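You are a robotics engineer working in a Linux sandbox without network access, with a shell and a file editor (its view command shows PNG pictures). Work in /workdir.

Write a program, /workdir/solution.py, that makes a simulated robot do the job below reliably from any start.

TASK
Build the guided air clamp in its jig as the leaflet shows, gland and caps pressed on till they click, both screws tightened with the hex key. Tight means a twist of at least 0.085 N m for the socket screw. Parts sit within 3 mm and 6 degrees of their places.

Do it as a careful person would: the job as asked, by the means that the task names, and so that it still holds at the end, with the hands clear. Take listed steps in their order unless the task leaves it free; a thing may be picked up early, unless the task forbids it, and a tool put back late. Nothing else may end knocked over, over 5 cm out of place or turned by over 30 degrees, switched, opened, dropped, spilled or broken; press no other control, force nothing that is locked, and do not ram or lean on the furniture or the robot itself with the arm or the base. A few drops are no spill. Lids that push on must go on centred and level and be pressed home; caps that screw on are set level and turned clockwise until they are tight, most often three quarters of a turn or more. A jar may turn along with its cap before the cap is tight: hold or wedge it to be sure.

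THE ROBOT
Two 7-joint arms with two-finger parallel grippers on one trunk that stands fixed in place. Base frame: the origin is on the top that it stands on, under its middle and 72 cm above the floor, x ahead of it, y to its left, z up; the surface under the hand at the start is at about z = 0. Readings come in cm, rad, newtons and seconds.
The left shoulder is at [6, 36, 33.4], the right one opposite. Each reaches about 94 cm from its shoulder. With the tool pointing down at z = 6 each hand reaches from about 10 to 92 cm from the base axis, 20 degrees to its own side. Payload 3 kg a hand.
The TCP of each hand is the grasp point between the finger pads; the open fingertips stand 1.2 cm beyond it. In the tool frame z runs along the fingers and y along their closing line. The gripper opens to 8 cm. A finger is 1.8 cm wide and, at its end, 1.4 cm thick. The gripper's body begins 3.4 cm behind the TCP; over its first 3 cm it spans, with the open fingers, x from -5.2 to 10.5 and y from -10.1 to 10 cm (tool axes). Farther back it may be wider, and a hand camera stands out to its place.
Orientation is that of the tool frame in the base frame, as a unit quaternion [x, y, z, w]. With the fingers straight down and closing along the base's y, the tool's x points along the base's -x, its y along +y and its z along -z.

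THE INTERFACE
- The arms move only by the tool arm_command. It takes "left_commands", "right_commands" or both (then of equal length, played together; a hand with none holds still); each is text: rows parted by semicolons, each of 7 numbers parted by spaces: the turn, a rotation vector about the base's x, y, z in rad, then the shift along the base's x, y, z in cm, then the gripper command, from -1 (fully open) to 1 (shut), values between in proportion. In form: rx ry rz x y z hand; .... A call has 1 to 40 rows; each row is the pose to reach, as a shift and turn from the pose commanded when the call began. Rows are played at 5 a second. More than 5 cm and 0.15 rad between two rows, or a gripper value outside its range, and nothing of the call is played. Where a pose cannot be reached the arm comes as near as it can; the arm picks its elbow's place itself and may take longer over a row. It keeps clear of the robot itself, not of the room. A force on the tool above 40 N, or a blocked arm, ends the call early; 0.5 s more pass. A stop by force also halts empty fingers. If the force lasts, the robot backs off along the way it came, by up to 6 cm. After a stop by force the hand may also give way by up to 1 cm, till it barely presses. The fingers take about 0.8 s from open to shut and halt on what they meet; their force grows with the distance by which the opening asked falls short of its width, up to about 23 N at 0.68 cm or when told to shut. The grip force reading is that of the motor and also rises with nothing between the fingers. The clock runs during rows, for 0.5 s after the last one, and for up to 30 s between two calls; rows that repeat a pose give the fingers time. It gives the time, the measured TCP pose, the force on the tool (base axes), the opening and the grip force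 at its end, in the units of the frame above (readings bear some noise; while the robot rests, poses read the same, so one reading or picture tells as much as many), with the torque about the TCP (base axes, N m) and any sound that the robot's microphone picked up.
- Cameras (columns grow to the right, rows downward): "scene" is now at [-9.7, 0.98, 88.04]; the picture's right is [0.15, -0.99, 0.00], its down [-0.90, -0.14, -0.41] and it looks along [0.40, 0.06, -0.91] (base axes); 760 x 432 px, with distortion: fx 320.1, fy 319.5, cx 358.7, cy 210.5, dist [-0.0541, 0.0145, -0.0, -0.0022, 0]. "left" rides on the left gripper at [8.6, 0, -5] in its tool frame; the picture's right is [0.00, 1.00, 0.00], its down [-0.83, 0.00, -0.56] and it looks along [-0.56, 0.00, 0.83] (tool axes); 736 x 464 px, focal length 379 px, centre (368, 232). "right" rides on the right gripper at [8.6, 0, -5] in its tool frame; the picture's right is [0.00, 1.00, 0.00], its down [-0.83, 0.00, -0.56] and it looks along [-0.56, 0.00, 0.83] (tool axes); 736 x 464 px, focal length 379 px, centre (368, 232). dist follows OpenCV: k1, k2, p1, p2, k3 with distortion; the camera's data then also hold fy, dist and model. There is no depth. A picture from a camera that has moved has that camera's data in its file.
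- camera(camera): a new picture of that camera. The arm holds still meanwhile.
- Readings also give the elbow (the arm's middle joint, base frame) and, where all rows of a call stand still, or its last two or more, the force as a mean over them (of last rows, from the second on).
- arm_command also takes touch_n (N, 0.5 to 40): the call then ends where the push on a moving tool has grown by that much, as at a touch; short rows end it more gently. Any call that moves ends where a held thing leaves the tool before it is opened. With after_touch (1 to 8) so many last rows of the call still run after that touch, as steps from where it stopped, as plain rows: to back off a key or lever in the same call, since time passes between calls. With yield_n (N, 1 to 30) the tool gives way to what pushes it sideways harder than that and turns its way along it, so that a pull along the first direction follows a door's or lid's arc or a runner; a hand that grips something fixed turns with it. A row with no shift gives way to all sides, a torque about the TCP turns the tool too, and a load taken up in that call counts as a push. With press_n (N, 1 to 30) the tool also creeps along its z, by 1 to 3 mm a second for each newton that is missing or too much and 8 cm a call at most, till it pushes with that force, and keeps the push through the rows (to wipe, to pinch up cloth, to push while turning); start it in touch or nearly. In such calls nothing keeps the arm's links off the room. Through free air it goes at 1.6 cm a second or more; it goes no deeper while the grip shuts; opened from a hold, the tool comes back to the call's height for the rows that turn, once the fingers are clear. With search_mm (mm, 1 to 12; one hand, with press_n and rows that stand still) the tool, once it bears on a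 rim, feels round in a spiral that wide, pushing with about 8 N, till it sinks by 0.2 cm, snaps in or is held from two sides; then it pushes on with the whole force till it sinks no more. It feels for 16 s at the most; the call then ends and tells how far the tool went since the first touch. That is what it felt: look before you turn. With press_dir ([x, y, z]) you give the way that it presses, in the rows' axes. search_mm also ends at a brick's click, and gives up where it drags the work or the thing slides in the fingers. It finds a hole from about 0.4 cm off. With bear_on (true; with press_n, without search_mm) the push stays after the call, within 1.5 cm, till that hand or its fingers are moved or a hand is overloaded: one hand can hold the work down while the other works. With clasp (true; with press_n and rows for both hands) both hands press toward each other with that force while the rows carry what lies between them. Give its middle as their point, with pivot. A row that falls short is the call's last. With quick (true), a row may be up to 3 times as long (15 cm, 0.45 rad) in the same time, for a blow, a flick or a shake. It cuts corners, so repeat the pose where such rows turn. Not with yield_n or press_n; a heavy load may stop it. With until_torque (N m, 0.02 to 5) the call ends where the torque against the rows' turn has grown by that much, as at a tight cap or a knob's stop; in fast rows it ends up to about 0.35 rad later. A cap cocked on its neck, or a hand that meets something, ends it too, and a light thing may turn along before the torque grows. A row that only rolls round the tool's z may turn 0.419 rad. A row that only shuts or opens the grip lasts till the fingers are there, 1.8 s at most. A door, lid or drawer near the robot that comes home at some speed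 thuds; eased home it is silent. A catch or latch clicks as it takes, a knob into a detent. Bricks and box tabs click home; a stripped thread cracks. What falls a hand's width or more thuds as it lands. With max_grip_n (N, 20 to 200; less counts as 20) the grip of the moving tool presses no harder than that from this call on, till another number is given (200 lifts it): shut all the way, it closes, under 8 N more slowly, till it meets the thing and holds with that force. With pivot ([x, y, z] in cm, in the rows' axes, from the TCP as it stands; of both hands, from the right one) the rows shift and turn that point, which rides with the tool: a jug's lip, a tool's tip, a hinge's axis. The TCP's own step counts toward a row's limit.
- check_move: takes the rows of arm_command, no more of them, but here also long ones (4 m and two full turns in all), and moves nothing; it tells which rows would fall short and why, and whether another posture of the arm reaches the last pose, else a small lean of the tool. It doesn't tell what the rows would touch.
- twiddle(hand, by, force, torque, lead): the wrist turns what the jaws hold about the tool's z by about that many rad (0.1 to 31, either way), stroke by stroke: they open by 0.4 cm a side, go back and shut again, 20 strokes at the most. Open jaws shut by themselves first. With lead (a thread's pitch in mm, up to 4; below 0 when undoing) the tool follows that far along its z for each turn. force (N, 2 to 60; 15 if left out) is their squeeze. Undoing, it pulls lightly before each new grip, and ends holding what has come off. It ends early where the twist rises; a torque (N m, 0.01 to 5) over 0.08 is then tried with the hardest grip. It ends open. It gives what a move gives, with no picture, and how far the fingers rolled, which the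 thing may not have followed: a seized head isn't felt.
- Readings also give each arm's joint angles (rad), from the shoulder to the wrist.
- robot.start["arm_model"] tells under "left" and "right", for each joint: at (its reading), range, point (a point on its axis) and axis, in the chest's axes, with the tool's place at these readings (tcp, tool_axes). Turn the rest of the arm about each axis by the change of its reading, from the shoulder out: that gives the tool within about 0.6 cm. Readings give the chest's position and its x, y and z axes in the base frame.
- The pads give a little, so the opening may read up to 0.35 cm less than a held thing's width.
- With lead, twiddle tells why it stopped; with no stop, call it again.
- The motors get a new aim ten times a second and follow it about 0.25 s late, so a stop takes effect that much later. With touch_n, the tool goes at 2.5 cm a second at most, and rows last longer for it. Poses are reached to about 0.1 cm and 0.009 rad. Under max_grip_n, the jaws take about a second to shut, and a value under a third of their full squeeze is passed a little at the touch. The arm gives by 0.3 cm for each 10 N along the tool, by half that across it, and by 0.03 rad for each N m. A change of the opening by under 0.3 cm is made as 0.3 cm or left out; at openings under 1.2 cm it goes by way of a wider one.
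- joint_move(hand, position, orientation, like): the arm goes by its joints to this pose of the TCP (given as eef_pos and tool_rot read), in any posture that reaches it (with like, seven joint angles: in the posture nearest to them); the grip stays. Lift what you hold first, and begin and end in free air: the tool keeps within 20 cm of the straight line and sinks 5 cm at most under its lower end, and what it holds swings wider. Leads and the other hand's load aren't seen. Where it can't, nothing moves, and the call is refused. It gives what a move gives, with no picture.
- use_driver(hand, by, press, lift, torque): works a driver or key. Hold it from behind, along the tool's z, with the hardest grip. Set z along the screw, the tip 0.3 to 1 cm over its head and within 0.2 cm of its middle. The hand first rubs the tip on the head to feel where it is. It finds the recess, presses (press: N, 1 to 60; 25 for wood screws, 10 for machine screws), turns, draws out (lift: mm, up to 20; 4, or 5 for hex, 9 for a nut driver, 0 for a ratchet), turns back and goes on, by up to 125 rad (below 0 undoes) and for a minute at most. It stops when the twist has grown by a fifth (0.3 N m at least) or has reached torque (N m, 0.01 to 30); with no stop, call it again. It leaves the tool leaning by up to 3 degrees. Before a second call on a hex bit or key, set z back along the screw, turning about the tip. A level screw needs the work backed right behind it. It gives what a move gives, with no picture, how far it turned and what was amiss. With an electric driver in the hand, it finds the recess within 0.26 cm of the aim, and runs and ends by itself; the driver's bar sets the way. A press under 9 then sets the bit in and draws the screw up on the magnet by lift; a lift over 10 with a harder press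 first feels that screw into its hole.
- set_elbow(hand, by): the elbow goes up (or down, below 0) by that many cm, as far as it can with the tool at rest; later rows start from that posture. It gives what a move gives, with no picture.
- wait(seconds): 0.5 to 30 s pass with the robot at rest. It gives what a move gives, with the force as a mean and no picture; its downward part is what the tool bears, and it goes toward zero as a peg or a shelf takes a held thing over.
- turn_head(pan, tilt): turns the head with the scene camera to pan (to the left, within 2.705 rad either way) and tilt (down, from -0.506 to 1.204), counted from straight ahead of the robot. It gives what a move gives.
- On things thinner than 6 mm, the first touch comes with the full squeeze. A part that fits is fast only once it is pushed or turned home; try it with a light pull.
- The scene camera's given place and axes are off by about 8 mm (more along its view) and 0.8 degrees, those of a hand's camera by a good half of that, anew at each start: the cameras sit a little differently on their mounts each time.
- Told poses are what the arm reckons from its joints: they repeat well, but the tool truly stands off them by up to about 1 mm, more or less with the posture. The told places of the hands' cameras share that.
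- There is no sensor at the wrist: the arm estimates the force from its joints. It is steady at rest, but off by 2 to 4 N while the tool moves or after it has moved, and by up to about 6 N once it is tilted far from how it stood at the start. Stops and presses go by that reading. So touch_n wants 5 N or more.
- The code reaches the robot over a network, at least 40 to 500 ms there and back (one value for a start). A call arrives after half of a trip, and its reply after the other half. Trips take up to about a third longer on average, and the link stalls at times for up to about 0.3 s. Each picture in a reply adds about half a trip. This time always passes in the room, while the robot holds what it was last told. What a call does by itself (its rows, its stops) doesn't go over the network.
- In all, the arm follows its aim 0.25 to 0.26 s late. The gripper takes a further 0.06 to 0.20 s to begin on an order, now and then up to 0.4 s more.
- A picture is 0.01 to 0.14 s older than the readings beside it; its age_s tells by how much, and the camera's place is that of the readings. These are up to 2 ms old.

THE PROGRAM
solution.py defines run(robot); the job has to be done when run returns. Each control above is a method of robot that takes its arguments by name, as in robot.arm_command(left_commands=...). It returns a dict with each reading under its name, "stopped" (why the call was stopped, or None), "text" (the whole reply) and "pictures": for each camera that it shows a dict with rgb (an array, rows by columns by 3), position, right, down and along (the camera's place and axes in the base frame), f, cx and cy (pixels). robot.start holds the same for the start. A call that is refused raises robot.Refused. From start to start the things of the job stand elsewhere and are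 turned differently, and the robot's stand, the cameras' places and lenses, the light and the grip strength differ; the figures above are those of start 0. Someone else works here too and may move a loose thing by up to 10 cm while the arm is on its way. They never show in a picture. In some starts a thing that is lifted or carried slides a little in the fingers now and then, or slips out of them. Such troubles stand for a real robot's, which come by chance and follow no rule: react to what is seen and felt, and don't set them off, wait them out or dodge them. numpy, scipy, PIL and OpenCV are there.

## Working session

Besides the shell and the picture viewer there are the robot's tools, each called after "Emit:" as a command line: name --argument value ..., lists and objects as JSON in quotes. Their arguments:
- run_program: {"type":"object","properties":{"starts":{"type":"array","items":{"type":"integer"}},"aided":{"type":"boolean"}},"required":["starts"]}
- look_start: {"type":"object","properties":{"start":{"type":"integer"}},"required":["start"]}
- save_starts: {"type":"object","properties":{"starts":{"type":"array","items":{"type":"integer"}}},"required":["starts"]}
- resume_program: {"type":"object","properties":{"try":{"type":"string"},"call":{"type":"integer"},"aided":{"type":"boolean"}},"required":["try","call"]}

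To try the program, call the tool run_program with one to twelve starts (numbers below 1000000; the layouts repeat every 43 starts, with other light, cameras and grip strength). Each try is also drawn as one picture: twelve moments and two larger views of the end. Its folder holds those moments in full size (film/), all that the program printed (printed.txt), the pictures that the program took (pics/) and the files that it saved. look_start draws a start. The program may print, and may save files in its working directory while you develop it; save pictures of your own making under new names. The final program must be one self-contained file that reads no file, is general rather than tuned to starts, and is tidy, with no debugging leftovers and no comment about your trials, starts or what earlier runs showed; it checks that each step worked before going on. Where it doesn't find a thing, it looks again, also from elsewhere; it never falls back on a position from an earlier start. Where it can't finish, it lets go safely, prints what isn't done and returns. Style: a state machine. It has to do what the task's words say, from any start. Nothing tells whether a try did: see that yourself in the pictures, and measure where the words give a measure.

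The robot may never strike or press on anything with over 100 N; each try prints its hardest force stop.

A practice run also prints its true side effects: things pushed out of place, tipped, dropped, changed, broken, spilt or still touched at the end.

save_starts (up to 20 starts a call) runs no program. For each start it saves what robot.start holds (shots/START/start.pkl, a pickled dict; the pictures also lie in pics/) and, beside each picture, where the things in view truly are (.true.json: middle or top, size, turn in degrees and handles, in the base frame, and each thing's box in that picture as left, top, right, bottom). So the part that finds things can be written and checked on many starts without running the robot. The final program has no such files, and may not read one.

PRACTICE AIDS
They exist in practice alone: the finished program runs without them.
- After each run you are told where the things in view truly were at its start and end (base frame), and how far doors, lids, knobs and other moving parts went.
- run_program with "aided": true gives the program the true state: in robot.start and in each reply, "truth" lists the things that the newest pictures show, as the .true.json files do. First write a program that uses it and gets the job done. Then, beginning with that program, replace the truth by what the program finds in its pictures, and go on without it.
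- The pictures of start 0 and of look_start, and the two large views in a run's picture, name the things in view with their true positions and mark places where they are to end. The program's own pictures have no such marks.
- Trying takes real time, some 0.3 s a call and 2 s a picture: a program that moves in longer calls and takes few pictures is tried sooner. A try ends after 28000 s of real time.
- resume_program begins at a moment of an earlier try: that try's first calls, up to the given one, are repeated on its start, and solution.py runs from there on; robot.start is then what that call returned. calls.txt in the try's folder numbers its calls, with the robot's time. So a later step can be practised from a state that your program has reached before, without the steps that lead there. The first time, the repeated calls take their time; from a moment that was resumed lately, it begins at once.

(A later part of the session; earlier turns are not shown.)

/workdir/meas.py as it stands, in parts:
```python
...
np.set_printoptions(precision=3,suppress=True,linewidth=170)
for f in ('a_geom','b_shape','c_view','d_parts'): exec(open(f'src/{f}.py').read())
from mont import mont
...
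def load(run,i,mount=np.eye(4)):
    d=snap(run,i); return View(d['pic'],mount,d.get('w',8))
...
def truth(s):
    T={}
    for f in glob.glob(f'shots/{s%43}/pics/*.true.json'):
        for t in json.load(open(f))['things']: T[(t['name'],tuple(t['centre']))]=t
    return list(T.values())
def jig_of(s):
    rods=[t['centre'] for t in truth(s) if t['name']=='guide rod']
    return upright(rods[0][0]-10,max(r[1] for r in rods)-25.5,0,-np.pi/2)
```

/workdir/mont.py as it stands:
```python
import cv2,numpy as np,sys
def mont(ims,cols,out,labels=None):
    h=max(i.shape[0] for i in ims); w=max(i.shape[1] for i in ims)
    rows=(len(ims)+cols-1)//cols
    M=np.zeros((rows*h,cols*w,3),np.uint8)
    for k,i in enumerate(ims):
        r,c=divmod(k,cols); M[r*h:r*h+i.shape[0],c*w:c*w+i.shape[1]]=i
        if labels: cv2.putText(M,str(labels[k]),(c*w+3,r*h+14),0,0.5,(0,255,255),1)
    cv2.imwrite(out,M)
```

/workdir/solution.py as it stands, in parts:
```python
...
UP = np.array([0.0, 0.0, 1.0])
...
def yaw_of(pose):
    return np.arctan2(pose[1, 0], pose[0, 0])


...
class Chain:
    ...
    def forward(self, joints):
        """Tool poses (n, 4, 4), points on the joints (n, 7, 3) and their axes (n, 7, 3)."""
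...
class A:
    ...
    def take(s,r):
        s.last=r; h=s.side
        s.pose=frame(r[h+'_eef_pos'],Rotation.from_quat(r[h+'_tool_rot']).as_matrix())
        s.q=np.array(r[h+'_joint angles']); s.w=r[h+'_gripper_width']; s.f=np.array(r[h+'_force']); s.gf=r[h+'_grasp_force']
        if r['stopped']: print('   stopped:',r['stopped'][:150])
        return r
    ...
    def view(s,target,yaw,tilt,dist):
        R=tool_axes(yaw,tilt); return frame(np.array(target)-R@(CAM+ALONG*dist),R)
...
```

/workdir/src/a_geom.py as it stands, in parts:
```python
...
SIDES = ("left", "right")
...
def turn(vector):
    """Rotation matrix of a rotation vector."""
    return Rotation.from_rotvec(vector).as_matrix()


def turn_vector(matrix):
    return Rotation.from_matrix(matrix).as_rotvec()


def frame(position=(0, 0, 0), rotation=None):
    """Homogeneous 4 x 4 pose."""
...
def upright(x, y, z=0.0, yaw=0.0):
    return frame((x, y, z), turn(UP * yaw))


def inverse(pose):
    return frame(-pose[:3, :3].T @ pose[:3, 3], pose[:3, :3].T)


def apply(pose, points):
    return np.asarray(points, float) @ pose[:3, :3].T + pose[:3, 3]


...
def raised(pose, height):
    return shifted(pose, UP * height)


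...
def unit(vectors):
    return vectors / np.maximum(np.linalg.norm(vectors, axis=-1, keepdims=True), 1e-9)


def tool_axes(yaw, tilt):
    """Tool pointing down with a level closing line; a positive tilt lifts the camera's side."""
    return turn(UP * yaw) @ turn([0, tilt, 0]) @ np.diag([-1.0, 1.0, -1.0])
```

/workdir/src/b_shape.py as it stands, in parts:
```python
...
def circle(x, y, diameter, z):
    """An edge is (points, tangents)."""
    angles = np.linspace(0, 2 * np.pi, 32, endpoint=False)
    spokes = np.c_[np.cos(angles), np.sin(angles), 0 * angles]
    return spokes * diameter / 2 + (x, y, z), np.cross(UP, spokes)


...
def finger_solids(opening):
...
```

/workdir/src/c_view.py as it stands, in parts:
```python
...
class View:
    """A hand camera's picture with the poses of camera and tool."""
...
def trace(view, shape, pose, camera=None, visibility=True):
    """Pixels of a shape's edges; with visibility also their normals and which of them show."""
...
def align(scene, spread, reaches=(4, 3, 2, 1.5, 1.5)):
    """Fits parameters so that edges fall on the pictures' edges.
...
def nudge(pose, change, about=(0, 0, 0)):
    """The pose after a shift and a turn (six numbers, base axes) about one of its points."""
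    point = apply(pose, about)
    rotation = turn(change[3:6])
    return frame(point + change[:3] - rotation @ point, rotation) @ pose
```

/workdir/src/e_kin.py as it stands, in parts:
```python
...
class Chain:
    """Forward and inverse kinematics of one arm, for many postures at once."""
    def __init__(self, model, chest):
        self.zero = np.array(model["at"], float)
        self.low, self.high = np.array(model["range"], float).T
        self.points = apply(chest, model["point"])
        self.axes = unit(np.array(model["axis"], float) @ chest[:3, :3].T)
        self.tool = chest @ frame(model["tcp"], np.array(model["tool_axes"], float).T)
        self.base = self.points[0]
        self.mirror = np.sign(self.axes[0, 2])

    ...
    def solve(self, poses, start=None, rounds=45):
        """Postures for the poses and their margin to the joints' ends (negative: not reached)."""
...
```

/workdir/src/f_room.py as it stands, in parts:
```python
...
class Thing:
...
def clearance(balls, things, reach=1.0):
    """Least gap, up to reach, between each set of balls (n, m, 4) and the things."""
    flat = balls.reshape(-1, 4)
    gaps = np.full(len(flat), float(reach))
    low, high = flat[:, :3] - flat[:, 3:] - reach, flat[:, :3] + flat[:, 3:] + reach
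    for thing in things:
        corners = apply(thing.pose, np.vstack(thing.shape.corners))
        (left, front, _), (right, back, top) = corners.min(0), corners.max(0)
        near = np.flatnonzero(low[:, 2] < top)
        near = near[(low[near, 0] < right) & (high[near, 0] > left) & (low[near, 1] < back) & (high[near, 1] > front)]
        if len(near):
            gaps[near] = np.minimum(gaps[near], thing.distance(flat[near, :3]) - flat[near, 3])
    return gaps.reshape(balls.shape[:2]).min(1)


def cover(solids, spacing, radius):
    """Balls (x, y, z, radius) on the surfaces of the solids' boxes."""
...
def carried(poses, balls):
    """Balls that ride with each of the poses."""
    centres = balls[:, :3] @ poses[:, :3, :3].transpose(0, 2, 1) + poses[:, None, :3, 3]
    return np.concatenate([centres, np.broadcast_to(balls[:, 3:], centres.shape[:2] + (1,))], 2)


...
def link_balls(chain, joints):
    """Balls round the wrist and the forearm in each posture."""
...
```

```bash
cd /workdir; cat > src/g_plan.py <<'EOF'


class Site:
    """A place to hold a part: the middle of two opposite faces, their distance, the heights that
    they span and the height for the fingertips. Faces across x are marked as lengthwise."""

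    def __init__(self, width, foot, top, tip, y=0.0, lengthwise=False, shifts=(0, -0.4, 0.4), tilts=range(-20, 61, 10)):
        self.width, self.foot, self.top, self.tip, self.y = width, foot, top, tip, y
        self.bearing = np.pi / 2 if lengthwise else 0.0
        self.shifts, self.tilts = shifts, np.radians(tilts)


SITES = {
    "body": [Site(4, 3.2, 6, 3.7, y=1.3, shifts=(0, -1.2, 1.2))],
    "piston": [Site(1, 1.3, 8.2, 6.4)],
    "ring": [Site(2.3, 0, 0.95, 0.12)],
    "gland": [Site(3.3, 0.9, 1.8, 1.02)],
    "bush": [Site(2.13, 1.6, 2.5, 1.72)],
    "rod": [Site(1, 0, 8.2, 6.5)],
    "plate": [Site(3, 0, 1.2, 0.15, shifts=(0, -1.5, 1.5))],
    "cap": [Site(1.8, 0, 1.27, 0.18)],
    "seal": [Site(7.97, 0, 0.66, 0.1, lengthwise=True, shifts=(0, -0.4, 0.4, -0.8)), Site(2.36, 0, 0.66, 0.1, shifts=(0, -1.5, 1.5))],
    "block": [Site(3.45, 1.8, 3, 1.92, lengthwise=True), Site(2.4, 0, 1.8, 0.4, shifts=(0, -1.5, 1.5))],
    "screw": [Site(1, 3.2, 3.8, 2.75)],
    "key": [Site(1.92, 12.3, 14.05, 12.25, shifts=(0,), tilts=(0,))],
}
FOLDS = {"body": 1, "plate": 2, "seal": 2, "block": 2, "key": 2}
ROUND = 24
HOVER = 18.0


class Grip:
    """The tool's pose in a part's frame."""

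    def __init__(self, site, tool, cost):
        self.site, self.tool, self.cost = site, tool, cost
        self.width = site.width
        self.opening = min(8.0, site.width + 0.9)


def grips_on(thing):
    grips = []
    for site in SITES[thing.kind]:
        for yaw in (site.bearing, site.bearing + np.pi)[:1 + (thing.kind == "body")]:
            for tilt in site.tilts:
                axes = tool_axes(yaw, tilt)
                height = site.tip + 1.2 * np.cos(tilt) + 0.9 * abs(np.sin(tilt))
                for shift in site.shifts:
                    tool = frame((shift * np.cos(yaw), site.y + shift * np.sin(yaw), height), axes)
                    line_ = apply(inverse(tool), [(0, site.y, z) for z in np.linspace(site.foot, site.top, 25)])
                    on_pad = (np.abs(line_[:, 0]) < 0.9) & (np.abs(line_[:, 2] - 0.28) < 0.92)
                    held = on_pad.mean() * (site.top - site.foot)
                    if held > 0.45 or abs(shift) > 1:
                        grips.append(Grip(site, tool, 1.2 * abs(shift) + abs(tilt - 0.4)))
    return grips


class Stance:
    """One way for an arm to have a part, at a given pose of the part, in a grip."""

    def __init__(self, arm, grip, part, joints, above, cost):
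        self.arm, self.grip, self.part, self.joints, self.above, self.cost = arm, grip, part, joints, above, cost
        self.tool = part @ grip.tool


def hover_over(tool, grip):
    """The tool raised till the hand and the part are clear of everything but the leaflet."""
    return raised(tool, max(6.0, HOVER + max(2.5, grip.tool[2, 3]) - tool[2, 3]))


def stances(arms, thing, pose, grips, others):
    """All ways, sorted by cost, to reach straight down to a part at the pose."""
    folds = FOLDS.get(thing.kind, ROUND)
    parts = np.array([pose @ upright(0, 0, 0, 2 * np.pi * k / folds) for k in range(folds)])
    free = []
    for grip in grips:
        tools = parts @ grip.tool
        hand = carried(tools, HAND)
        fingers = carried(tools, cover(finger_solids(grip.opening), 0.5, 0.05))
        gaps = np.minimum(clearance(hand, others + [Thing(thing.kind, pose)]), clearance(fingers, others))
        gaps = np.minimum(gaps, (hand[..., 2] - hand[..., 3]).min(1))
        free += [(grip, part, gap) for part, gap in zip(parts, gaps) if gap > 0]
    found = []
    for arm in arms if free else ():
        tools = np.array([part @ grip.tool for grip, part, _ in free])
        joints, margins = arm.chain.solve(tools)
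        good = np.flatnonzero(margins > 0.08)
        if not len(good):
            continue
        hovers = [hover_over(tools[i], free[i][0]) for i in good]
        above, upper = arm.chain.solve(hovers, joints[good], 15)
        room = clearance(link_balls(arm.chain, joints[good]), others, 3.0)
        for i, posture, margin, space in zip(good, above, np.minimum(upper, margins[good]), room):
            grip, part, gap = free[i]
            if margin > 0.08 and space > 0:
                cost = 3 * max(0, 1 - gap / 0.6) ** 2 + 3 * max(0, 1 - margin / 0.5) ** 2 + (1 - space / 3) ** 2
                found.append(Stance(arm, grip, part, joints[i], posture, cost))
    return sorted(found, key=lambda stance: stance.cost)


def best_pair(picks, places):
    """The cheapest pick and place with the same arm and grip."""
    groups = {}
    for place in places:
        groups.setdefault((place.arm, place.grip), []).append(place)
    pairs = [(pick.cost + place.cost + pick.grip.cost + 0.15 * np.abs(pick.above - place.above).max(), pick, place)
             for pick in picks for place in groups.get((pick.arm, pick.grip), [])[:8]]
    return min(pairs, key=lambda pair: pair[0], default=None)
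EOF
cat > src/h_arm.py <<'EOF'


# ------------------------------------------------------------------ motion

class Trouble(Exception):
    """A step cannot go on as planned."""


def between(start, goal, shares):
    spin = turn_vector(goal[:3, :3] @ start[:3, :3].T)
    return [frame(start[:3, 3] + share * (goal[:3, 3] - start[:3, 3]), turn(share * spin) @ start[:3, :3])
            for share in shares]


class Arm:
    def __init__(self, robot, side):
        self.robot, self.side = robot, side
        self.sign = 1 if side == "left" else -1
        start = robot.start
        self.chain = Chain(start["arm_model"][side], frame(start["chest position"], np.array(start["chest axes"]).T))
        self.mount = np.eye(4)
        self.width = 8.0
        self.read(start)
        self.aim = self.pose

    def read(self, reply):
        self.pose = frame(reply[self.side + "_eef_pos"], Rotation.from_quat(reply[self.side + "_tool_rot"]).as_matrix())
        self.joints = np.array(reply[self.side + "_joint angles"])
        self.opening = reply[self.side + "_gripper_width"]
        self.force = np.array(reply[self.side + "_force"])
        self.stopped, self.text = reply["stopped"], reply["text"]

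    def play(self, poses, **options):
        """Moves through the poses; tells whether the move ran to its end."""
        rows = [np.r_[turn_vector(pose[:3, :3] @ self.aim[:3, :3].T), pose[:3, 3] - self.aim[:3, 3], 1 - self.width / 4]
                for pose in poses]
        text = ";".join(" ".join("%.4f" % value for value in row) for row in rows)
        self.read(self.robot.arm_command(**{self.side + "_commands": text}, **options))
        self.aim = self.pose if self.stopped or "press_n" in options else poses[-1]
        return not self.stopped

    def move(self, goal, step=3.0, **options):
        """A straight move that starts and ends gently."""
        spin = np.linalg.norm(turn_vector(goal[:3, :3] @ self.aim[:3, :3].T))
        count = int(np.clip(np.ceil(1.5 * max(np.linalg.norm(goal[:3, 3] - self.aim[:3, 3]) / step, spin / 0.12)), 1, 39))
        shares = np.arange(1, count + 1) / count
        return self.play(between(self.aim, goal, shares ** 2 * (3 - 2 * shares)) + [goal], **options)

    def feel(self, goal, touch=6.0, step=0.12):
        """A slow straight move that ends at a touch."""
        count = int(np.clip(np.ceil(np.linalg.norm(goal[:3, 3] - self.aim[:3, 3]) / step), 1, 40))
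        return self.play(between(self.aim, goal, np.arange(1, count + 1) / count), touch_n=touch)

    def grip(self, width, **options):
        self.width = float(np.clip(width, 0, 8))
        self.play([self.aim] * 3, **options)

    def swing(self, pose, joints):
        self.read(self.robot.joint_move(hand=self.side, position=pose[:3, 3].tolist(), like=joints.tolist(),
                                        orientation=Rotation.from_matrix(pose[:3, :3]).as_quat().tolist()))
        self.aim = self.pose if self.stopped else pose

    def look(self):
        return View(self.robot.camera(camera=self.side)["pictures"][self.side], self.mount, self.opening)
EOF
python - <<'EOF'
s=open('/workdir/src/e_kin.py').read()
s=s.replace('''        self.points = apply''','''        self.low[3] = 0.5  # short of the stretched elbow
        self.points = apply''')
open('/workdir/src/e_kin.py','w').write(s)
s=open('/workdir/meas.py').read()
s=s.replace("'d_parts')","'d_parts','e_kin','f_room','g_plan','h_arm')")
open('/workdir/meas.py','w').write(s)
EOF
cat > t.py <<'EOF'
exec(open('meas.py').read())
cal=pickle.load(open('cal10.pkl','rb')); print(cal[0,'left'][:6].round(4).tolist(),cal[0,'right'][:6].round(4).tolist())
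NAMES={'cylinder body':'body','piston':'piston','bumper ring':'ring','rod gland':'gland','guide bush':'bush','guide rod':'rod','push plate':'plate','lock cap':'cap','seal plate':'seal','port block':'block','socket screw':'screw','tee handle hex key':'key','leaflet':'leaflet'}
class R: start=pickle.load(open('shots/0/start.pkl','rb'))
arms=[Arm(R,s) for s in SIDES]
SEATS=[('body',0,0,0),('piston',0,1.3,.8),('ring',0,1.3,6.1),('gland',0,1.3,5.1),('bush',3,1.3,4.4),('bush',-3,1.3,4.4),('rod',3,1.3,.8),('rod',-3,1.3,.8),('plate',0,1.3,9),('cap',0,1.3,10.2),('cap',3,1.3,10.2),('cap',-3,1.3,10.2),('seal',0,-2,2.1),('block',0,-2,2.8),('screw',3,-2,2.1),('screw',-3,-2,2.1)]
def world(s):
    J=jig_of(s); x,y=J[:2,3]
    T=[Thing(NAMES[t['name']],upright(*t['centre'][:2],t['foot_top_z'][0],np.radians(t['yaw']))) for t in truth(s) if t['name'] in NAMES and abs(t['centre'][1])<80]
    T+=[Thing('jig',J),Thing('mast',np.eye(4)),Thing('arm base',upright(6,36)),Thing('arm base',upright(6,-36))]
    T+=[Thing(k,upright(x+a,y+b,0,-np.pi/2)) for k,a,b in (('rod rack',10,22.5),('bush rack',11.2,8),('screw rack',10,-13),('key holder',10,-27))]
    return T,J@upright(0,-.3,.8)
def desc(st):
    t=st.tool; return f"yaw {np.degrees(np.arctan2(-t[0,1],t[1,1])):4.0f} c {st.cost:.2f}"
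if __name__=='__main__':
  T,B=world(0)
  T+=[Thing('screw',upright(33.3,12.7)),Thing('screw',upright(36.6,8.2))]
  for kind,*p in SEATS:
    t0=time.time()
    th=next(t for t in T if t.kind==kind and not t.fitted); others=[t for t in T if t is not th]
    goal=B@upright(*p); G=grips_on(th)
    pk=stances(arms,th,th.pose,G,others); pl=stances(arms,th,goal,G,others)
    b=best_pair(pk,pl)
    print(kind,len(G),len(pk),len(pl),round(time.time()-t0,1),end=' ')
    if b: print(b[1].arm.side,round(b[0],2),'tilt',round(np.degrees(np.arcsin(b[1].tool[2,0]))),b[1].grip.tool[:3,3],desc(b[1]),'|',desc(b[2]))
    else: print()
    th.pose=goal if kind!='ring' else raised(goal,-4); th.fitted=True
EOF
cp t.py plantest.py; python t.py
```

```text
[-0.1123, -0.1159, 0.1139, 0.0029, 0.0028, -0.0005] [-0.1108, -0.2129, 0.1322, 0.0049, -0.0049, 0.0063]
body 54 2 64 0.3 left 5.38 tilt 40 [-1.2    1.3    5.198] yaw   70 c 2.40 | yaw   90 c 1.12
piston 27 576 1135 1.0 right 0.13 tilt 20 [0.    0.    7.835] yaw  -37 c 0.01 | yaw  -45 c 0.01
ring 24 0 416 0.5 
gland 21 160 198 0.5 right 2.71 tilt 40 [0.    0.    2.518] yaw   20 c 0.00 | yaw   90 c 2.24
bush 21 285 125 0.6 left 2.85 tilt 30 [0.    0.    3.209] yaw   12 c 0.10 | yaw  -75 c 2.45
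bush 21 584 128 0.6 right 2.52 tilt 20 [0.    0.    3.155] yaw  133 c 0.00 | yaw  105 c 2.42
rod 27 535 438 0.7 left 0.82 tilt 20 [0.    0.    7.935] yaw   30 c 0.10 | yaw  -60 c 0.56
rod 27 647 437 0.7 right 0.7 tilt 20 [0.    0.    7.935] yaw  150 c 0.00 | yaw  120 c 0.56
plate 27 66 78 0.2 right 0.21 tilt 20 [0.    0.    1.585] yaw   20 c 0.00 | yaw   90 c 0.00
cap 27 300 726 0.8 left 2.15 tilt 20 [0.    0.    1.615] yaw  152 c 0.00 | yaw -135 c 1.91
cap 27 87 526 0.6 left 2.14 tilt 30 [0.    0.    1.669] yaw    7 c 0.00 | yaw   60 c 1.94
cap 27 376 509 0.8 left 2.13 tilt 20 [0.    0.    1.615] yaw  -35 c 0.00 | yaw  -45 c 1.91
seal 28 15 2 0.2 left 7.21 tilt 50 [0.    0.4   1.561] yaw  -26 c 3.04 | yaw  180 c 2.93
block 54 90 14 0.4 left 1.27 tilt 20 [0.    0.4   3.355] yaw  164 c 0.00 | yaw  180 c 0.65
screw 26 490 0 0.6 
screw 26 185 0 0.6 
```

```bash
cd /workdir; python - <<'EOF'
s=open('src/g_plan.py').read()
s=s.replace('''    def __init__(self, site, tool, cost):
        self.site, self.tool, self.cost = site, tool, cost
        self.width = site.width
        self.opening = min(8.0, site.width + 0.9)
''','''    def __init__(self, site, tool, cost, play=0.9):
        self.site, self.tool, self.cost = site, tool, cost
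        self.width = site.width
        self.opening = min(8.0, site.width + play)
''')
s=s.replace('''        gaps = np.minimum(clearance(hand, others + [Thing(thing.kind, pose)]), clearance(fingers, others))
        gaps = np.minimum(gaps, (hand[..., 2] - hand[..., 3]).min(1))
''','''        gaps = np.minimum(clearance(hand, others + [Thing(thing.kind, pose)]), (hand[..., 2] - hand[..., 3]).min(1))
        gaps[clearance(fingers, others, 0.1) <= 0] = 0
        gaps[gaps > 0] = np.minimum(gaps[gaps > 0], clearance(fingers[gaps > 0] + (0, 0, 0.5, 0), others))
''')
open('src/g_plan.py','w').write(s)
s=open('src/f_room.py').read()
s=s.replace("    flat = balls.reshape(-1, 4)\n","    flat = balls.reshape(-1, 4)\n").replace("return gaps.reshape(balls.shape[:2]).min(1)","return gaps.reshape(balls.shape[:2]).min(1, initial=reach)")
open('src/f_room.py','w').write(s)
EOF
sed -i "s/('screw',3,-2,2.1),('screw',-3,-2,2.1)/('screw',3,-2,3.3),('screw',-3,-2,3.3)/" plantest.py
cat > t.py <<'EOF'
import sys
src=open('plantest.py').read().split("if __name__")[0]; exec(src)
for s in range(int(sys.argv[1]),43,2):
  T,B=world(s); out=[]
  for kind,*p in SEATS:
    th=next((t for t in T if t.kind==kind and not t.fitted),None)
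    if th is None: out.append(kind+'?'); continue
    others=[t for t in T if t is not th]
    goal=B@upright(*p); G=grips_on(th)
    pk=stances(arms,th,th.pose,G,others); pl=stances(arms,th,goal,G,others)
    b=best_pair(pk,pl)
    if not pk: out.append(f'{kind}:NOPICK{th.pose[:2,3]}')
    if not pl: out.append(f'{kind}:NOPLACE')
    if pk and pl and not b: out.append(kind+':stage')
    if b and b[0]>4 and kind!='seal': out.append(f'{kind}:{b[0]:.1f}({b[1].cost:.1f},{b[2].cost:.1f})')
    th.pose=goal if kind!='ring' else raised(goal,-4); th.fitted=True
  print(s,B[:2,3],' '.join(out),flush=True)
EOF
export OMP_NUM_THREADS=1 OPENBLAS_NUM_THREADS=1; (python t.py 0 > /tmp/a0 & python t.py 1 > /tmp/a1; wait); cat /tmp/a0 /tmp/a1 | sort -n
```

```text
0 [33.7 -0. ] body:5.4(2.4,1.1) screw? screw?
[-0.1123, -0.1159, 0.1139, 0.0029, 0.0028, -0.0005] [-0.1108, -0.2129, 0.1322, 0.0049, -0.0049, 0.0063]
[-0.1123, -0.1159, 0.1139, 0.0029, 0.0028, -0.0005] [-0.1108, -0.2129, 0.1322, 0.0049, -0.0049, 0.0063]
1 [33.7 -0. ] block:stage screw? screw?
2 [33.7 -0. ] bush:NOPICK[31.5  0.4]
3 [33.7 10. ] 
4 [33.7 -0. ] seal:stage
5 [33.7 -0. ] screw? screw?
6 [28.7  5. ] gland:4.6(2.7,1.5) seal:stage block:stage screw? screw?
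7 [33.7 -0. ] body:NOPICK[36.2 21.1]
8 [33.7 10. ] gland? cap:4.3(3.0,0.0) seal:stage screw?
9 [33.7 10. ] 
10 [ 33.7 -10. ] cap:5.0(3.7,0.0) screw?
11 [33.7  5. ] 
12 [33.7 -0. ] seal:stage screw? screw?
13 [28.7 -5. ] seal:stage block:6.1(0.1,4.5) screw? screw?
14 [33.7 -0. ] screw? screw?
15 [33.7 -0. ] seal:stage screw?
16 [ 33.7 -10. ] ring:stage seal:stage screw?
17 [23.7  5. ] gland? seal:NOPLACE block:stage screw? screw?
18 [33.7 10. ] 
19 [28.7  5. ] screw?
20 [33.7  5. ] bush:NOPICK[33.1  5.4]
21 [33.7 10. ] seal:stage
22 [28.7  5. ] gland:stage plate:NOPICK[45.6 -6.5] screw? screw?
23 [33.7  5. ] 
24 [33.7 -0. ] 
25 [ 33.7 -20. ] body:NOPICK[13.6  0.1] cap? seal:NOPLACE screw:stage screw?
26 [33.7 -0. ] bush:NOPICK[32.3  2.7] plate:NOPICK[25.3  5.6]
27 [33.7 -0. ] seal:NOPICK[ 49.4 -27.1] block:stage screw? screw?
28 [28.7  5. ] ring:NOPICK[22.7  7. ] seal:stage screw? screw?
29 [33.7 -0. ] seal:stage
30 [33.7 -0. ] screw?
31 [33.7 -0. ] seal:stage screw?
32 [28.7 -0. ] plate:NOPICK[11.5  4. ] seal:stage screw?
33 [28.7 10. ] seal:stage screw?
34 [28.7 -5. ] bush:NOPICK[26.4 -5.7] plate:NOPICK[ 10.1 -18.1] seal? screw? screw?
35 [33.7 30. ] piston? cap? seal:NOPLACE
36 [ 33.7 -10. ] body:NOPICK[24.4 28.7] cap? seal:stage screw? screw?
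37 [33.7 -0. ] seal:stage screw? screw?
38 [33.7  5. ] bush:NOPICK[32.8  8.1] screw? screw?
39 [28.7  5. ] cap:4.2(2.9,0.2) seal:stage screw? screw?
40 [33.7 15. ] seal:stage screw? screw?
41 [33.7 10. ] body:NOPICK[12.1 16.8] ring? bush:NOPICK[33.6  9.3] plate:NOPICK[51.   8.5] screw? screw?
42 [33.7  5. ] seal:stage screw? screw?
```

```bash
cd /workdir; cat > src/x_exp.py <<'EOF'

import pickle, base64, os, time
np.set_printoptions(precision=3,suppress=True,linewidth=170)
NAMES={'cylinder body':'body','piston':'piston','bumper ring':'ring','rod gland':'gland','guide bush':'bush','guide rod':'rod','push plate':'plate','lock cap':'cap','seal plate':'seal','port block':'block','socket screw':'screw','tee handle hex key':'key','leaflet':'leaflet'}
_play=Arm.play; _swing=Arm.swing
def _rep(a,what,goal):
    e=np.r_[a.pose[:3,3]-goal[:3,3]]
    extra={k:v for k,v in a.reply.items() if 'sound' in k or 'heard' in k}
    print(f'   [{what}] t={a.reply["clock"]:.1f} pos',a.pose[:3,3],'err',e,'f',a.force,'w',a.opening,a.reply[a.side+'_grasp_force'],(a.stopped or '')[:260],extra or '')
_read=Arm.read
def read(a,r): a.reply=r; _read(a,r)
def play(a,poses,**o):
    r=_play(a,poses,**o); _rep(a,f'play {len(poses)} {o or ""}',poses[-1])
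    if 'press_n' in o: print('      ',a.text[:500].replace('\n',' | '))
    return r
def swing(a,p,q): _swing(a,p,q); _rep(a,'swing dq %.2f'%np.abs(a.joints-q).max(),p)
Arm.read=read; Arm.play=play; Arm.swing=swing
N=[0]
def keep(view,items,tag):
    N[0]+=1
    im=cv2.resize(np.ascontiguousarray(view.rgb[:,:,::-1]).astype(np.uint8),None,fx=2,fy=2,interpolation=cv2.INTER_CUBIC)
    for it in items:
        px,n,shown=trace(*it)
        for p in px[shown]: cv2.circle(im,tuple(np.round((p+0.5)*2-0.5).astype(int)),1,(255,0,255),-1)
    cv2.imwrite(f'k{N[0]:03d}_{tag}.jpg',im,[1,88])
    pickle.dump({'pic':{'rgb':view.rgb.astype(np.uint8)},'pose':view.pose,'tool':view.tool,'w':view.opening,'items':[(it[2]) for it in items]},open(f'k{N[0]:03d}_{tag}.pkl','wb'))
def six(a,b):
    return np.r_[a[:3,3]-b[:3,3],turn_vector(a[:3,:3]@b[:3,:3].T)]
class X:
    def __init__(s,robot,state):
        s.robot=robot; s.arms=[Arm(robot,h) for h in SIDES]
        for a,m in zip(s.arms,state['mounts']): a.mount=m; a.width=a.opening
        s.things=[]
        for k,p,f in state['things']:
            t=Thing(k,p); t.fitted=f; s.things.append(t)
        s.B=state['B']
    def save(s,tag):
        pickle.dump({'mounts':[a.mount for a in s.arms],'things':[(t.kind,t.pose,t.fitted) for t in s.things],'B':s.B},open(f'state_{tag}.pkl','wb'))
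        print('SAVED',tag,'clock',max(a.reply['clock'] for a in s.arms))
    def park(s,a):
        p=frame((6,a.sign*80,45),tool_axes(a.sign*1.57,0))
        if np.linalg.norm(a.pose[:3,3]-p[:3,3])>3: s.travel(a,p,a.chain.solve([p])[0][0])
    def gap(s,a,qs):
        path=np.vstack([np.linspace(u,v,12) for u,v in zip(qs,qs[1:])])
        tools=a.chain.forward(path)[0]
        balls=np.concatenate([carried(tools,np.vstack([HAND[::5],[(0,0,0,3.0)]])),link_balls(a.chain,path)],1)
        low=np.c_[tools[:,:3,3]-UP*s.drop,np.full(len(tools),2.0)][:,None]
        return clearance(np.concatenate([balls,low],1),[t for t in s.things if t is not s.held and t.kind!='arm base'],3).min()
    drop=0; held=None
    def travel(s,a,pose,q):
        for up in (0,10,20):
            via=[raised(p,max(0,min(up,42-p[2,3]))) for p in (a.aim,pose)]
            vq=a.chain.solve(via,np.array([a.joints,q]),20)[0]
            if s.gap(a,[a.joints,*vq,q])>0.5: break
        if via[0][2,3]>a.aim[2,3]+.1: a.move(via[0],4)
        if via[1][2,3]>pose[2,3]+.1: a.swing(via[1],vq[1])
        a.swing(pose,q)
    def screens(s,view,skip,near):
        view.screens=[(t.shape.solids,t.pose) for t in s.things if t not in skip and np.linalg.norm(t.pose[:2,3]-near[:2])<12 and t.kind not in('leaflet','arm base')]
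    def locate(s,a,th,reaches=(8,6,4,3,2,1.5),sp=.3):
        v=a.look(); s.screens(v,[th],th.pose[:3,3]); P=th.pose
        yaw=.05 if th.kind in FOLDS else 1e-5
        sc=lambda p:[(v,th.shape,nudge(P,np.r_[p[:3],0,0,p[3]]),v.pose)]
        p,sh,n=align(sc,[sp,sp,.03,yaw],reaches); th.pose=sc(p)[0][2]
        print('  locate',th.kind,p,round(sh,2),n); keep(v,sc(p),'loc_'+th.kind)
    def pick(s,th,st,force=None):
        a=st.arm; g=st.grip
        for o in s.arms:
            if o is not a: s.park(o)
        spin=inverse(th.pose)@st.part
        a.width=g.opening
        s.travel(a,hover_over(st.tool,g),st.above)
        pre=max(2.0,th.shape.height-g.site.tip+1.0)
        a.move(raised(st.tool,pre))
        s.locate(a,th)
        tool=th.pose@spin@g.tool
        a.move(raised(tool,0.8),touch_n=8); a.feel(tool,8,.2)
        a.grip(0 if force is None else g.width-force)
        th.pose=th.pose@spin
        s.inhand=inverse(a.pose)@th.pose; s.inhand[1,3]=inverse(g.tool)[1,3]; s.held=th; s.drop=g.tool[2,3]
        a.move(hover_over(tool,g))
        s.inspect(a,th)
    def inspect(s,a,th,v=None):
        v=v or a.look(); v.screens=[]; H=s.inhand
        sc=lambda p:[(v,th.shape,v.tool@frame(p[:3],turn(p[3:]))@H,v.pose)]
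        p,sh,n=align(sc,[.15,.03,.15,.005,.04,.005],(6,4,3,2,1.5,1.5))
        s.inhand=frame(p[:3],turn(p[3:]))@H
        print('  inhand',th.kind,p,round(sh,2),n); keep(v,sc(p),'hand_'+th.kind)
    def site(s,a,th=None):
        v=a.look()
        if th is not None: s.inspect(a,th,v)
        group=[t for t in s.things if t.fitted and t.kind!='ring'] or [t for t in s.things if t.kind=='jig']
        v.screens=[(t.shape.solids,t.pose) for t in group]+([(th.shape.solids,v.tool@s.inhand)] if th else [])
        B=s.B; ref=[t for t in group if t.kind in('body','jig','plate')]
        mv=lambda p:nudge(B,p,UP*5)@inverse(B)
        def sc(p):
            v.screens[:len(group)]=[(t.shape.solids,mv(p)@t.pose) for t in group]
            return [(v,t.shape,mv(p)@t.pose,v.pose) for t in ref[:1]]
        def sc2(p):
            return [(v,t.shape,mv(p)@t.pose,v.pose) for t in ref[:1]]
        v.screens=[x for x,t in zip(v.screens,group+[None]) if t is not ref[0]]
        p,sh,n=align(sc2,[.15,.15,.08,.003,.003,.01],(6,4,3,2,1.5,1.5))
        print('  site',p,round(sh,2),n); keep(v,sc2(p)+[(v,t.shape,mv(p)@t.pose,v.pose) for t in group if t is not ref[0]],'site')
        return mv(p)
    def plan(s,kind,seat,filt=None):
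        th=next(t for t in s.things if t.kind==kind and not t.fitted); others=[t for t in s.things if t is not th]
        goal=s.B@upright(*seat); G=[g for g in grips_on(th) if filt is None or filt(g)]
        pk=stances(s.arms,th,th.pose,G,others); pl=stances(s.arms,th,goal,G,others)
        c,pk,pl=best_pair(pk,pl)
        print('PLAN',kind,pk.arm.side,round(c,2),'tilt',round(np.degrees(np.arcsin(pk.tool[2,0]))),pk.grip.tool[:3,3],[round(np.degrees(np.arctan2(-t[0,1],t[1,1]))) for t in (pk.tool,pl.tool)])
        return th,pk,pl
    def bring(s,th,pl,lead):
        a=pl.arm
        s.travel(a,raised(hover_over(pl.tool,pl.grip),0),pl.above)
        a.move(raised(pl.part,lead+1.0)@inverse(s.inhand))
        C=s.site(a,th)
        part=C@pl.part
        if th.kind not in FOLDS:
            now=a.aim@s.inhand; part=part@upright(0,0,0,yaw_of(inverse(part)@now))
        return part@inverse(s.inhand)
    def leave(s,th,pl,final=None):
        a=pl.arm
        th.pose=(a.pose@s.inhand) if final is None else final; th.fitted=True; s.held=None; s.drop=0
        print('  left at (body frame)',six(inverse(s.B)@a.pose@s.inhand,np.eye(4)))
        a.grip(pl.grip.opening)
        a.move(raised(a.aim,3)); a.move(hover_over(pl.tool,pl.grip))
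EOF
cat > mk.py <<'EOF'
import sys,pickle,base64
def build(main,state):
    src=''.join(open(f'src/{f}.py').read() for f in ('a_geom','b_shape','c_view','d_parts','e_kin','f_room','g_plan','h_arm','x_exp'))
    src+='\nSTATE=pickle.loads(base64.b64decode(%r))\n'%base64.b64encode(open(state,'rb').read()).decode()
    open('solution.py','w').write(src+open(main).read())
if __name__=='__main__': build(*sys.argv[1:])
EOF
cat > t.py <<'EOF'
src=open('plantest.py').read().split("if __name__")[0]; exec(src)
T,B=world(3)
pickle.dump({'mounts':[frame(cal[3,h][:3],turn(cal[3,h][3:6])) for h in SIDES],'things':[(t.kind,t.pose,False) for t in T],'B':B},open('state3.pkl','wb'))
for t in T: print(t.kind,t.pose[:3,3],round(np.degrees(yaw_of(t.pose))))
EOF
python t.py
cat > e1.py <<'EOF'
def run(robot):
    print('cwd',os.getcwd(),os.path.exists('/workdir/state3.pkl'))
    x=X(robot,STATE)
    for a in x.arms: a.move(frame(np.r_[a.pose[:2,3],38],a.pose[:3,:3]))
    th,pk,pl=x.plan('body',(0,0,0)); a=pk.arm
    x.pick(th,pk); tool=x.bring(th,pl,1.2)
    a.move(raised(tool,1.5)); a.feel(raised(tool,-.4)); x.leave(th,pl,x.B)
    a.move(raised(tool,6)); C=x.site(a); x.B=C@x.B; th.pose=x.B; a.move(hover_over(pl.tool,pl.grip))
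    x.save('body')
    th,pk,pl=x.plan('piston',(0,1.3,.8)); a=pk.arm
    x.pick(th,pk); tool=x.bring(th,pl,5.2)
    a.move(raised(tool,5.5))
    if a.feel(raised(tool,4.3)): a.feel(raised(tool,-.8),8,.2)
    x.leave(th,pl); x.site(a)
    x.save('piston')
EOF
python mk.py e1.py state3.pkl
```

```text
[-0.1123, -0.1159, 0.1139, 0.0029, 0.0028, -0.0005] [-0.1108, -0.2129, 0.1322, 0.0049, -0.0049, 0.0063]
body [25.2 27.3  0. ] 74
piston [22.5 35.6  0. ] -83
ring [24.8 13.1  0. ] 130
bush [31.4 -2.2  0. ] -174
rod [44.  35.5  0.4] -90
bush [ 24.8 -10.8   0. ] -71
rod [44.  29.5  0.4] -90
plate [ 20.1 -17.6   0. ] -37
seal [ 35.7 -16.    0. ] 89
block [ 27.7 -30.2   0. ] -85
gland [37.  38.4  0. ] 90
cap [25.7  7.2  0. ] -84
cap [ 39.7 -24.2   0. ] -76
cap [48.4 -9.2  0. ] -153
screw [37.1 -2.6  0. ] 169
screw [24.4 -0.3  0. ] 112
jig [34. 10.  0.] -90
mast [0. 0. 0.] 0
arm base [ 6. 36.  0.] 0
arm base [  6. -36.   0.] 0
rod rack [44.  32.5  0. ] -90
bush rack [45.2 18.   0. ] -90
screw rack [44. -3.  0.] -90
key holder [ 44. -17.   0.] -90
```

Emit:
run_program --starts '[3]' --aided true

```text
start 3: the program crashed; ended at 8 s after 4 calls; force stops 0; side effects: none; picture: runs/011_start3/film.png
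truly, at the start (base frame, cm): cylinder body middle [25.2, 27.3, 3.0], turned 74.0 degrees; piston middle [22.5, 35.6, 5.2], turned -83.0 degrees; bumper ring middle [24.8, 13.1, 0.5], turned 130.0 degrees; guide bush middle [31.4, -2.2, 1.3], turned -174.0 degrees; guide rod middle [44.0, 35.5, 5.6], turned -90.0 degrees; guide bush middle [24.8, -10.8, 1.3], turned -71.0 degrees; guide rod middle [44.0, 29.5, 5.6], turned -90.0 degrees; push plate middle [20.1, -17.6, 0.6], turned -37.0 degrees; seal plate middle [35.7, -16.0, 0.4], turned 89.0 degrees; port block middle [27.7, -30.2, 1.5], turned -85.0 degrees; rod gland middle [37.0, 38.4, 0.9], turned 90.0 degrees; lock cap middle [25.7, 7.2, 0.8], turned -84.0 degrees; lock cap middle [39.7, -24.2, 0.8], turned -76.0 degrees; lock cap middle [48.4, -9.2, 0.8], turned -153.0 degrees; socket screw middle [37.1, -2.6, 1.9], turned 169.0 degrees; socket screw middle [24.4, -0.3, 1.9], turned 112.0 degrees
truly, at the end (base frame, cm): cylinder body middle [25.2, 27.3, 3.0], turned 74.0 degrees; piston middle [22.5, 35.6, 5.2], turned -83.0 degrees; bumper ring middle [24.8, 13.1, 0.5], turned 130.0 degrees; guide bush middle [31.4, -2.2, 1.3], turned -174.0 degrees; guide rod middle [44.0, 35.5, 5.6], turned -90.0 degrees; guide bush middle [24.8, -10.8, 1.3], turned -71.0 degrees; guide rod middle [44.0, 29.5, 5.6], turned -90.0 degrees; push plate middle [20.1, -17.6, 0.6], turned -37.0 degrees; seal plate middle [35.7, -16.0, 0.4], turned 89.0 degrees; port block middle [27.7, -30.2, 1.5], turned -85.0 degrees; rod gland middle [37.0, 38.4, 0.9], turned 90.0 degrees; lock cap middle [25.7, 7.2, 0.8], turned -84.0 degrees; lock cap middle [39.7, -24.2, 0.8], turned -76.0 degrees; lock cap middle [48.4, -9.2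, 0.8], turned -153.0 degrees; socket screw middle [37.1, -2.6, 1.9], turned 169.0 degrees; socket screw middle [24.4, -0.3, 1.9], turned 112.0 degrees
cwd /workdir/runs/011_start3 True
   [play 8 ] t=2.2 pos [62.82 23.7  37.97] err [-0.05 -0.04 -0.03] f [-1.9  1.3 -0.8] w 8.0 0.1  
   [play 3 ] t=3.4 pos [ 51.   -23.38  38.03] err [0.   0.01 0.03] f [-0.3 -0.7 -1.3] w 8.0 0.1  
PLAN body right 0.46 tilt 20 [-0.     1.3    5.135] [-106, 90]
   [swing dq 0.05] t=7.5 pos [ 5.94 79.95 45.01] err [-0.06 -0.05  0.01] f [0.  0.7 0.3] w 8.0 0.0  
Traceback (most recent call last):
  File "solution.py", line 767, in run
    x.pick(th,pk); tool=x.bring(th,pl,1.2)
    ~~~~~~^^^^^^^
  File "solution.py", line 705, in pick
    s.travel(a,hover_over(st.tool,g),st.above)
    ~~~~~~~~^^^^^^^^^^^^^^^^^^^^^^^^^^^^^^^^^^
  File "solution.py", line 690, in travel
    a.swing(pose,q)
    ~~~~~~~^^^^^^^^
  File "solution.py", line 649, in swing
    def swing(a,p,q): _swing(a,p,q); _rep(a,'swing dq %.2f'%np.abs(a.joints-q).max(),p)
                      ~~~~~~^^^^^^^
  File "solution.py", line 628, in swing
    self.read(self.robot.joint_move(hand=self.side, position=pose[:3, 3].tolist(), like=joints.tolist(),
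              ~~~~~~~~~~~~~~~~~~~~~^^^^^^^^^^^^^^^^^^^^^^^^^^^^^^^^^^^^^^^^^^^^^^^^^^^^^^^^^^^^^^^^^^^^^
Refused: it found no way there; nothing moved
```

```bash
cd /workdir; cat > e2.py <<'EOF'
def run(robot):
    Arm.play=_play; Arm.swing=_swing
    x=X(robot,STATE); rng=np.random.default_rng(1)
    for a in x.arms: a.move(frame(np.r_[a.pose[:2,3],38],a.pose[:3,:3]))
    L,R=x.arms; x.park(L); a=R
    th=x.things[0]; first=True
    log=[]
    for k in range(70):
        while True:
            p=frame((rng.uniform(12,42),rng.uniform(-30,35),rng.uniform(22,28)),tool_axes(rng.uniform(-3.14,3.14),rng.uniform(-.2,.8)))
            if first: p=frame((23.95,27.66,23.1),tool_axes(np.radians(-106),np.radians(20))); first=False
            q,m=a.chain.solve([p])
            if m[0]>.2 and clearance(link_balls(a.chain,q),x.things,3)[0]>0: break
        q=q[0]; path=np.linspace(a.joints,q,21); tools=a.chain.forward(path)[0]; P=tools[:,:3,3]
        d=unit(P[-1]-P[0]); s=np.clip((P-P[0])@d,0,np.linalg.norm(P[-1]-P[0])); dev=np.linalg.norm(P-P[0]-s[:,None]*d,axis=1).max()
        sink=min(P[0,2],P[-1,2])-P[:,2].min()
        lb=link_balls(a.chain,path); hb=carried(tools,HAND[::5])
        g=[clearance(np.concatenate([lb,hb],1),[t],20).min() for t in x.things if t.kind in('mast','arm base')]
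        t=a.reply['clock']; dq=np.abs(q-a.joints); q0=a.joints
        try: a.swing(p,q); res='ok dt %.1f dq %.2f %s'%(a.reply['clock']-t,np.abs(a.joints-q).max(),a.stopped or '')
        except robot.Refused as e: res='REFUSED '+str(e)[:40]
        log.append((q0,q,p,res))
        print(k,p[:3,3].round(0),'maxdq %.1f j%d dev %.0f sink %.1f'%(dq.max(),dq.argmax()+1,dev,sink),np.round(g,0),res,file=open('log.txt','a'))
    pickle.dump(log,open('log.pkl','wb'))
EOF
python mk.py e2.py state3.pkl
```

```text
(no output)
```

Emit:
run_program --starts '[3]' --aided true

```text
start 3: the program ran to its end; ended at 230 s after 73 calls; force stops 0; side effects: none; picture: runs/012_start3/film.png
truly, at the start (base frame, cm): cylinder body middle [25.2, 27.3, 3.0], turned 74.0 degrees; piston middle [22.5, 35.6, 5.2], turned -83.0 degrees; bumper ring middle [24.8, 13.1, 0.5], turned 130.0 degrees; guide bush middle [31.4, -2.2, 1.3], turned -174.0 degrees; guide rod middle [44.0, 35.5, 5.6], turned -90.0 degrees; guide bush middle [24.8, -10.8, 1.3], turned -71.0 degrees; guide rod middle [44.0, 29.5, 5.6], turned -90.0 degrees; push plate middle [20.1, -17.6, 0.6], turned -37.0 degrees; seal plate middle [35.7, -16.0, 0.4], turned 89.0 degrees; port block middle [27.7, -30.2, 1.5], turned -85.0 degrees; rod gland middle [37.0, 38.4, 0.9], turned 90.0 degrees; lock cap middle [25.7, 7.2, 0.8], turned -84.0 degrees; lock cap middle [39.7, -24.2, 0.8], turned -76.0 degrees; lock cap middle [48.4, -9.2, 0.8], turned -153.0 degrees; socket screw middle [37.1, -2.6, 1.9], turned 169.0 degrees; socket screw middle [24.4, -0.3, 1.9], turned 112.0 degrees
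truly, at the end (base frame, cm): cylinder body middle [25.2, 27.3, 3.0], turned 74.0 degrees; piston middle [22.5, 35.6, 5.2], turned -83.0 degrees; bumper ring middle [24.8, 13.1, 0.5], turned 130.0 degrees; guide bush middle [31.4, -2.2, 1.3], turned -174.0 degrees; guide rod middle [44.0, 35.5, 5.6], turned -90.0 degrees; guide bush middle [24.8, -10.8, 1.3], turned -71.0 degrees; guide rod middle [44.0, 29.5, 5.6], turned -90.0 degrees; push plate middle [20.1, -17.6, 0.6], turned -37.0 degrees; seal plate middle [35.7, -16.0, 0.4], turned 89.0 degrees; port block middle [27.7, -30.2, 1.5], turned -85.0 degrees; rod gland middle [37.0, 38.4, 0.9], turned 90.0 degrees; lock cap middle [25.7, 7.2, 0.8], turned -84.0 degrees; lock cap middle [39.7, -24.2, 0.8], turned -76.0 degrees; socket screw middle [24.4, -0.3, 1.9], turned 112.0 degrees; leaflet middle [62.4, 1.5, 13.3], turned -91.0 degrees
```

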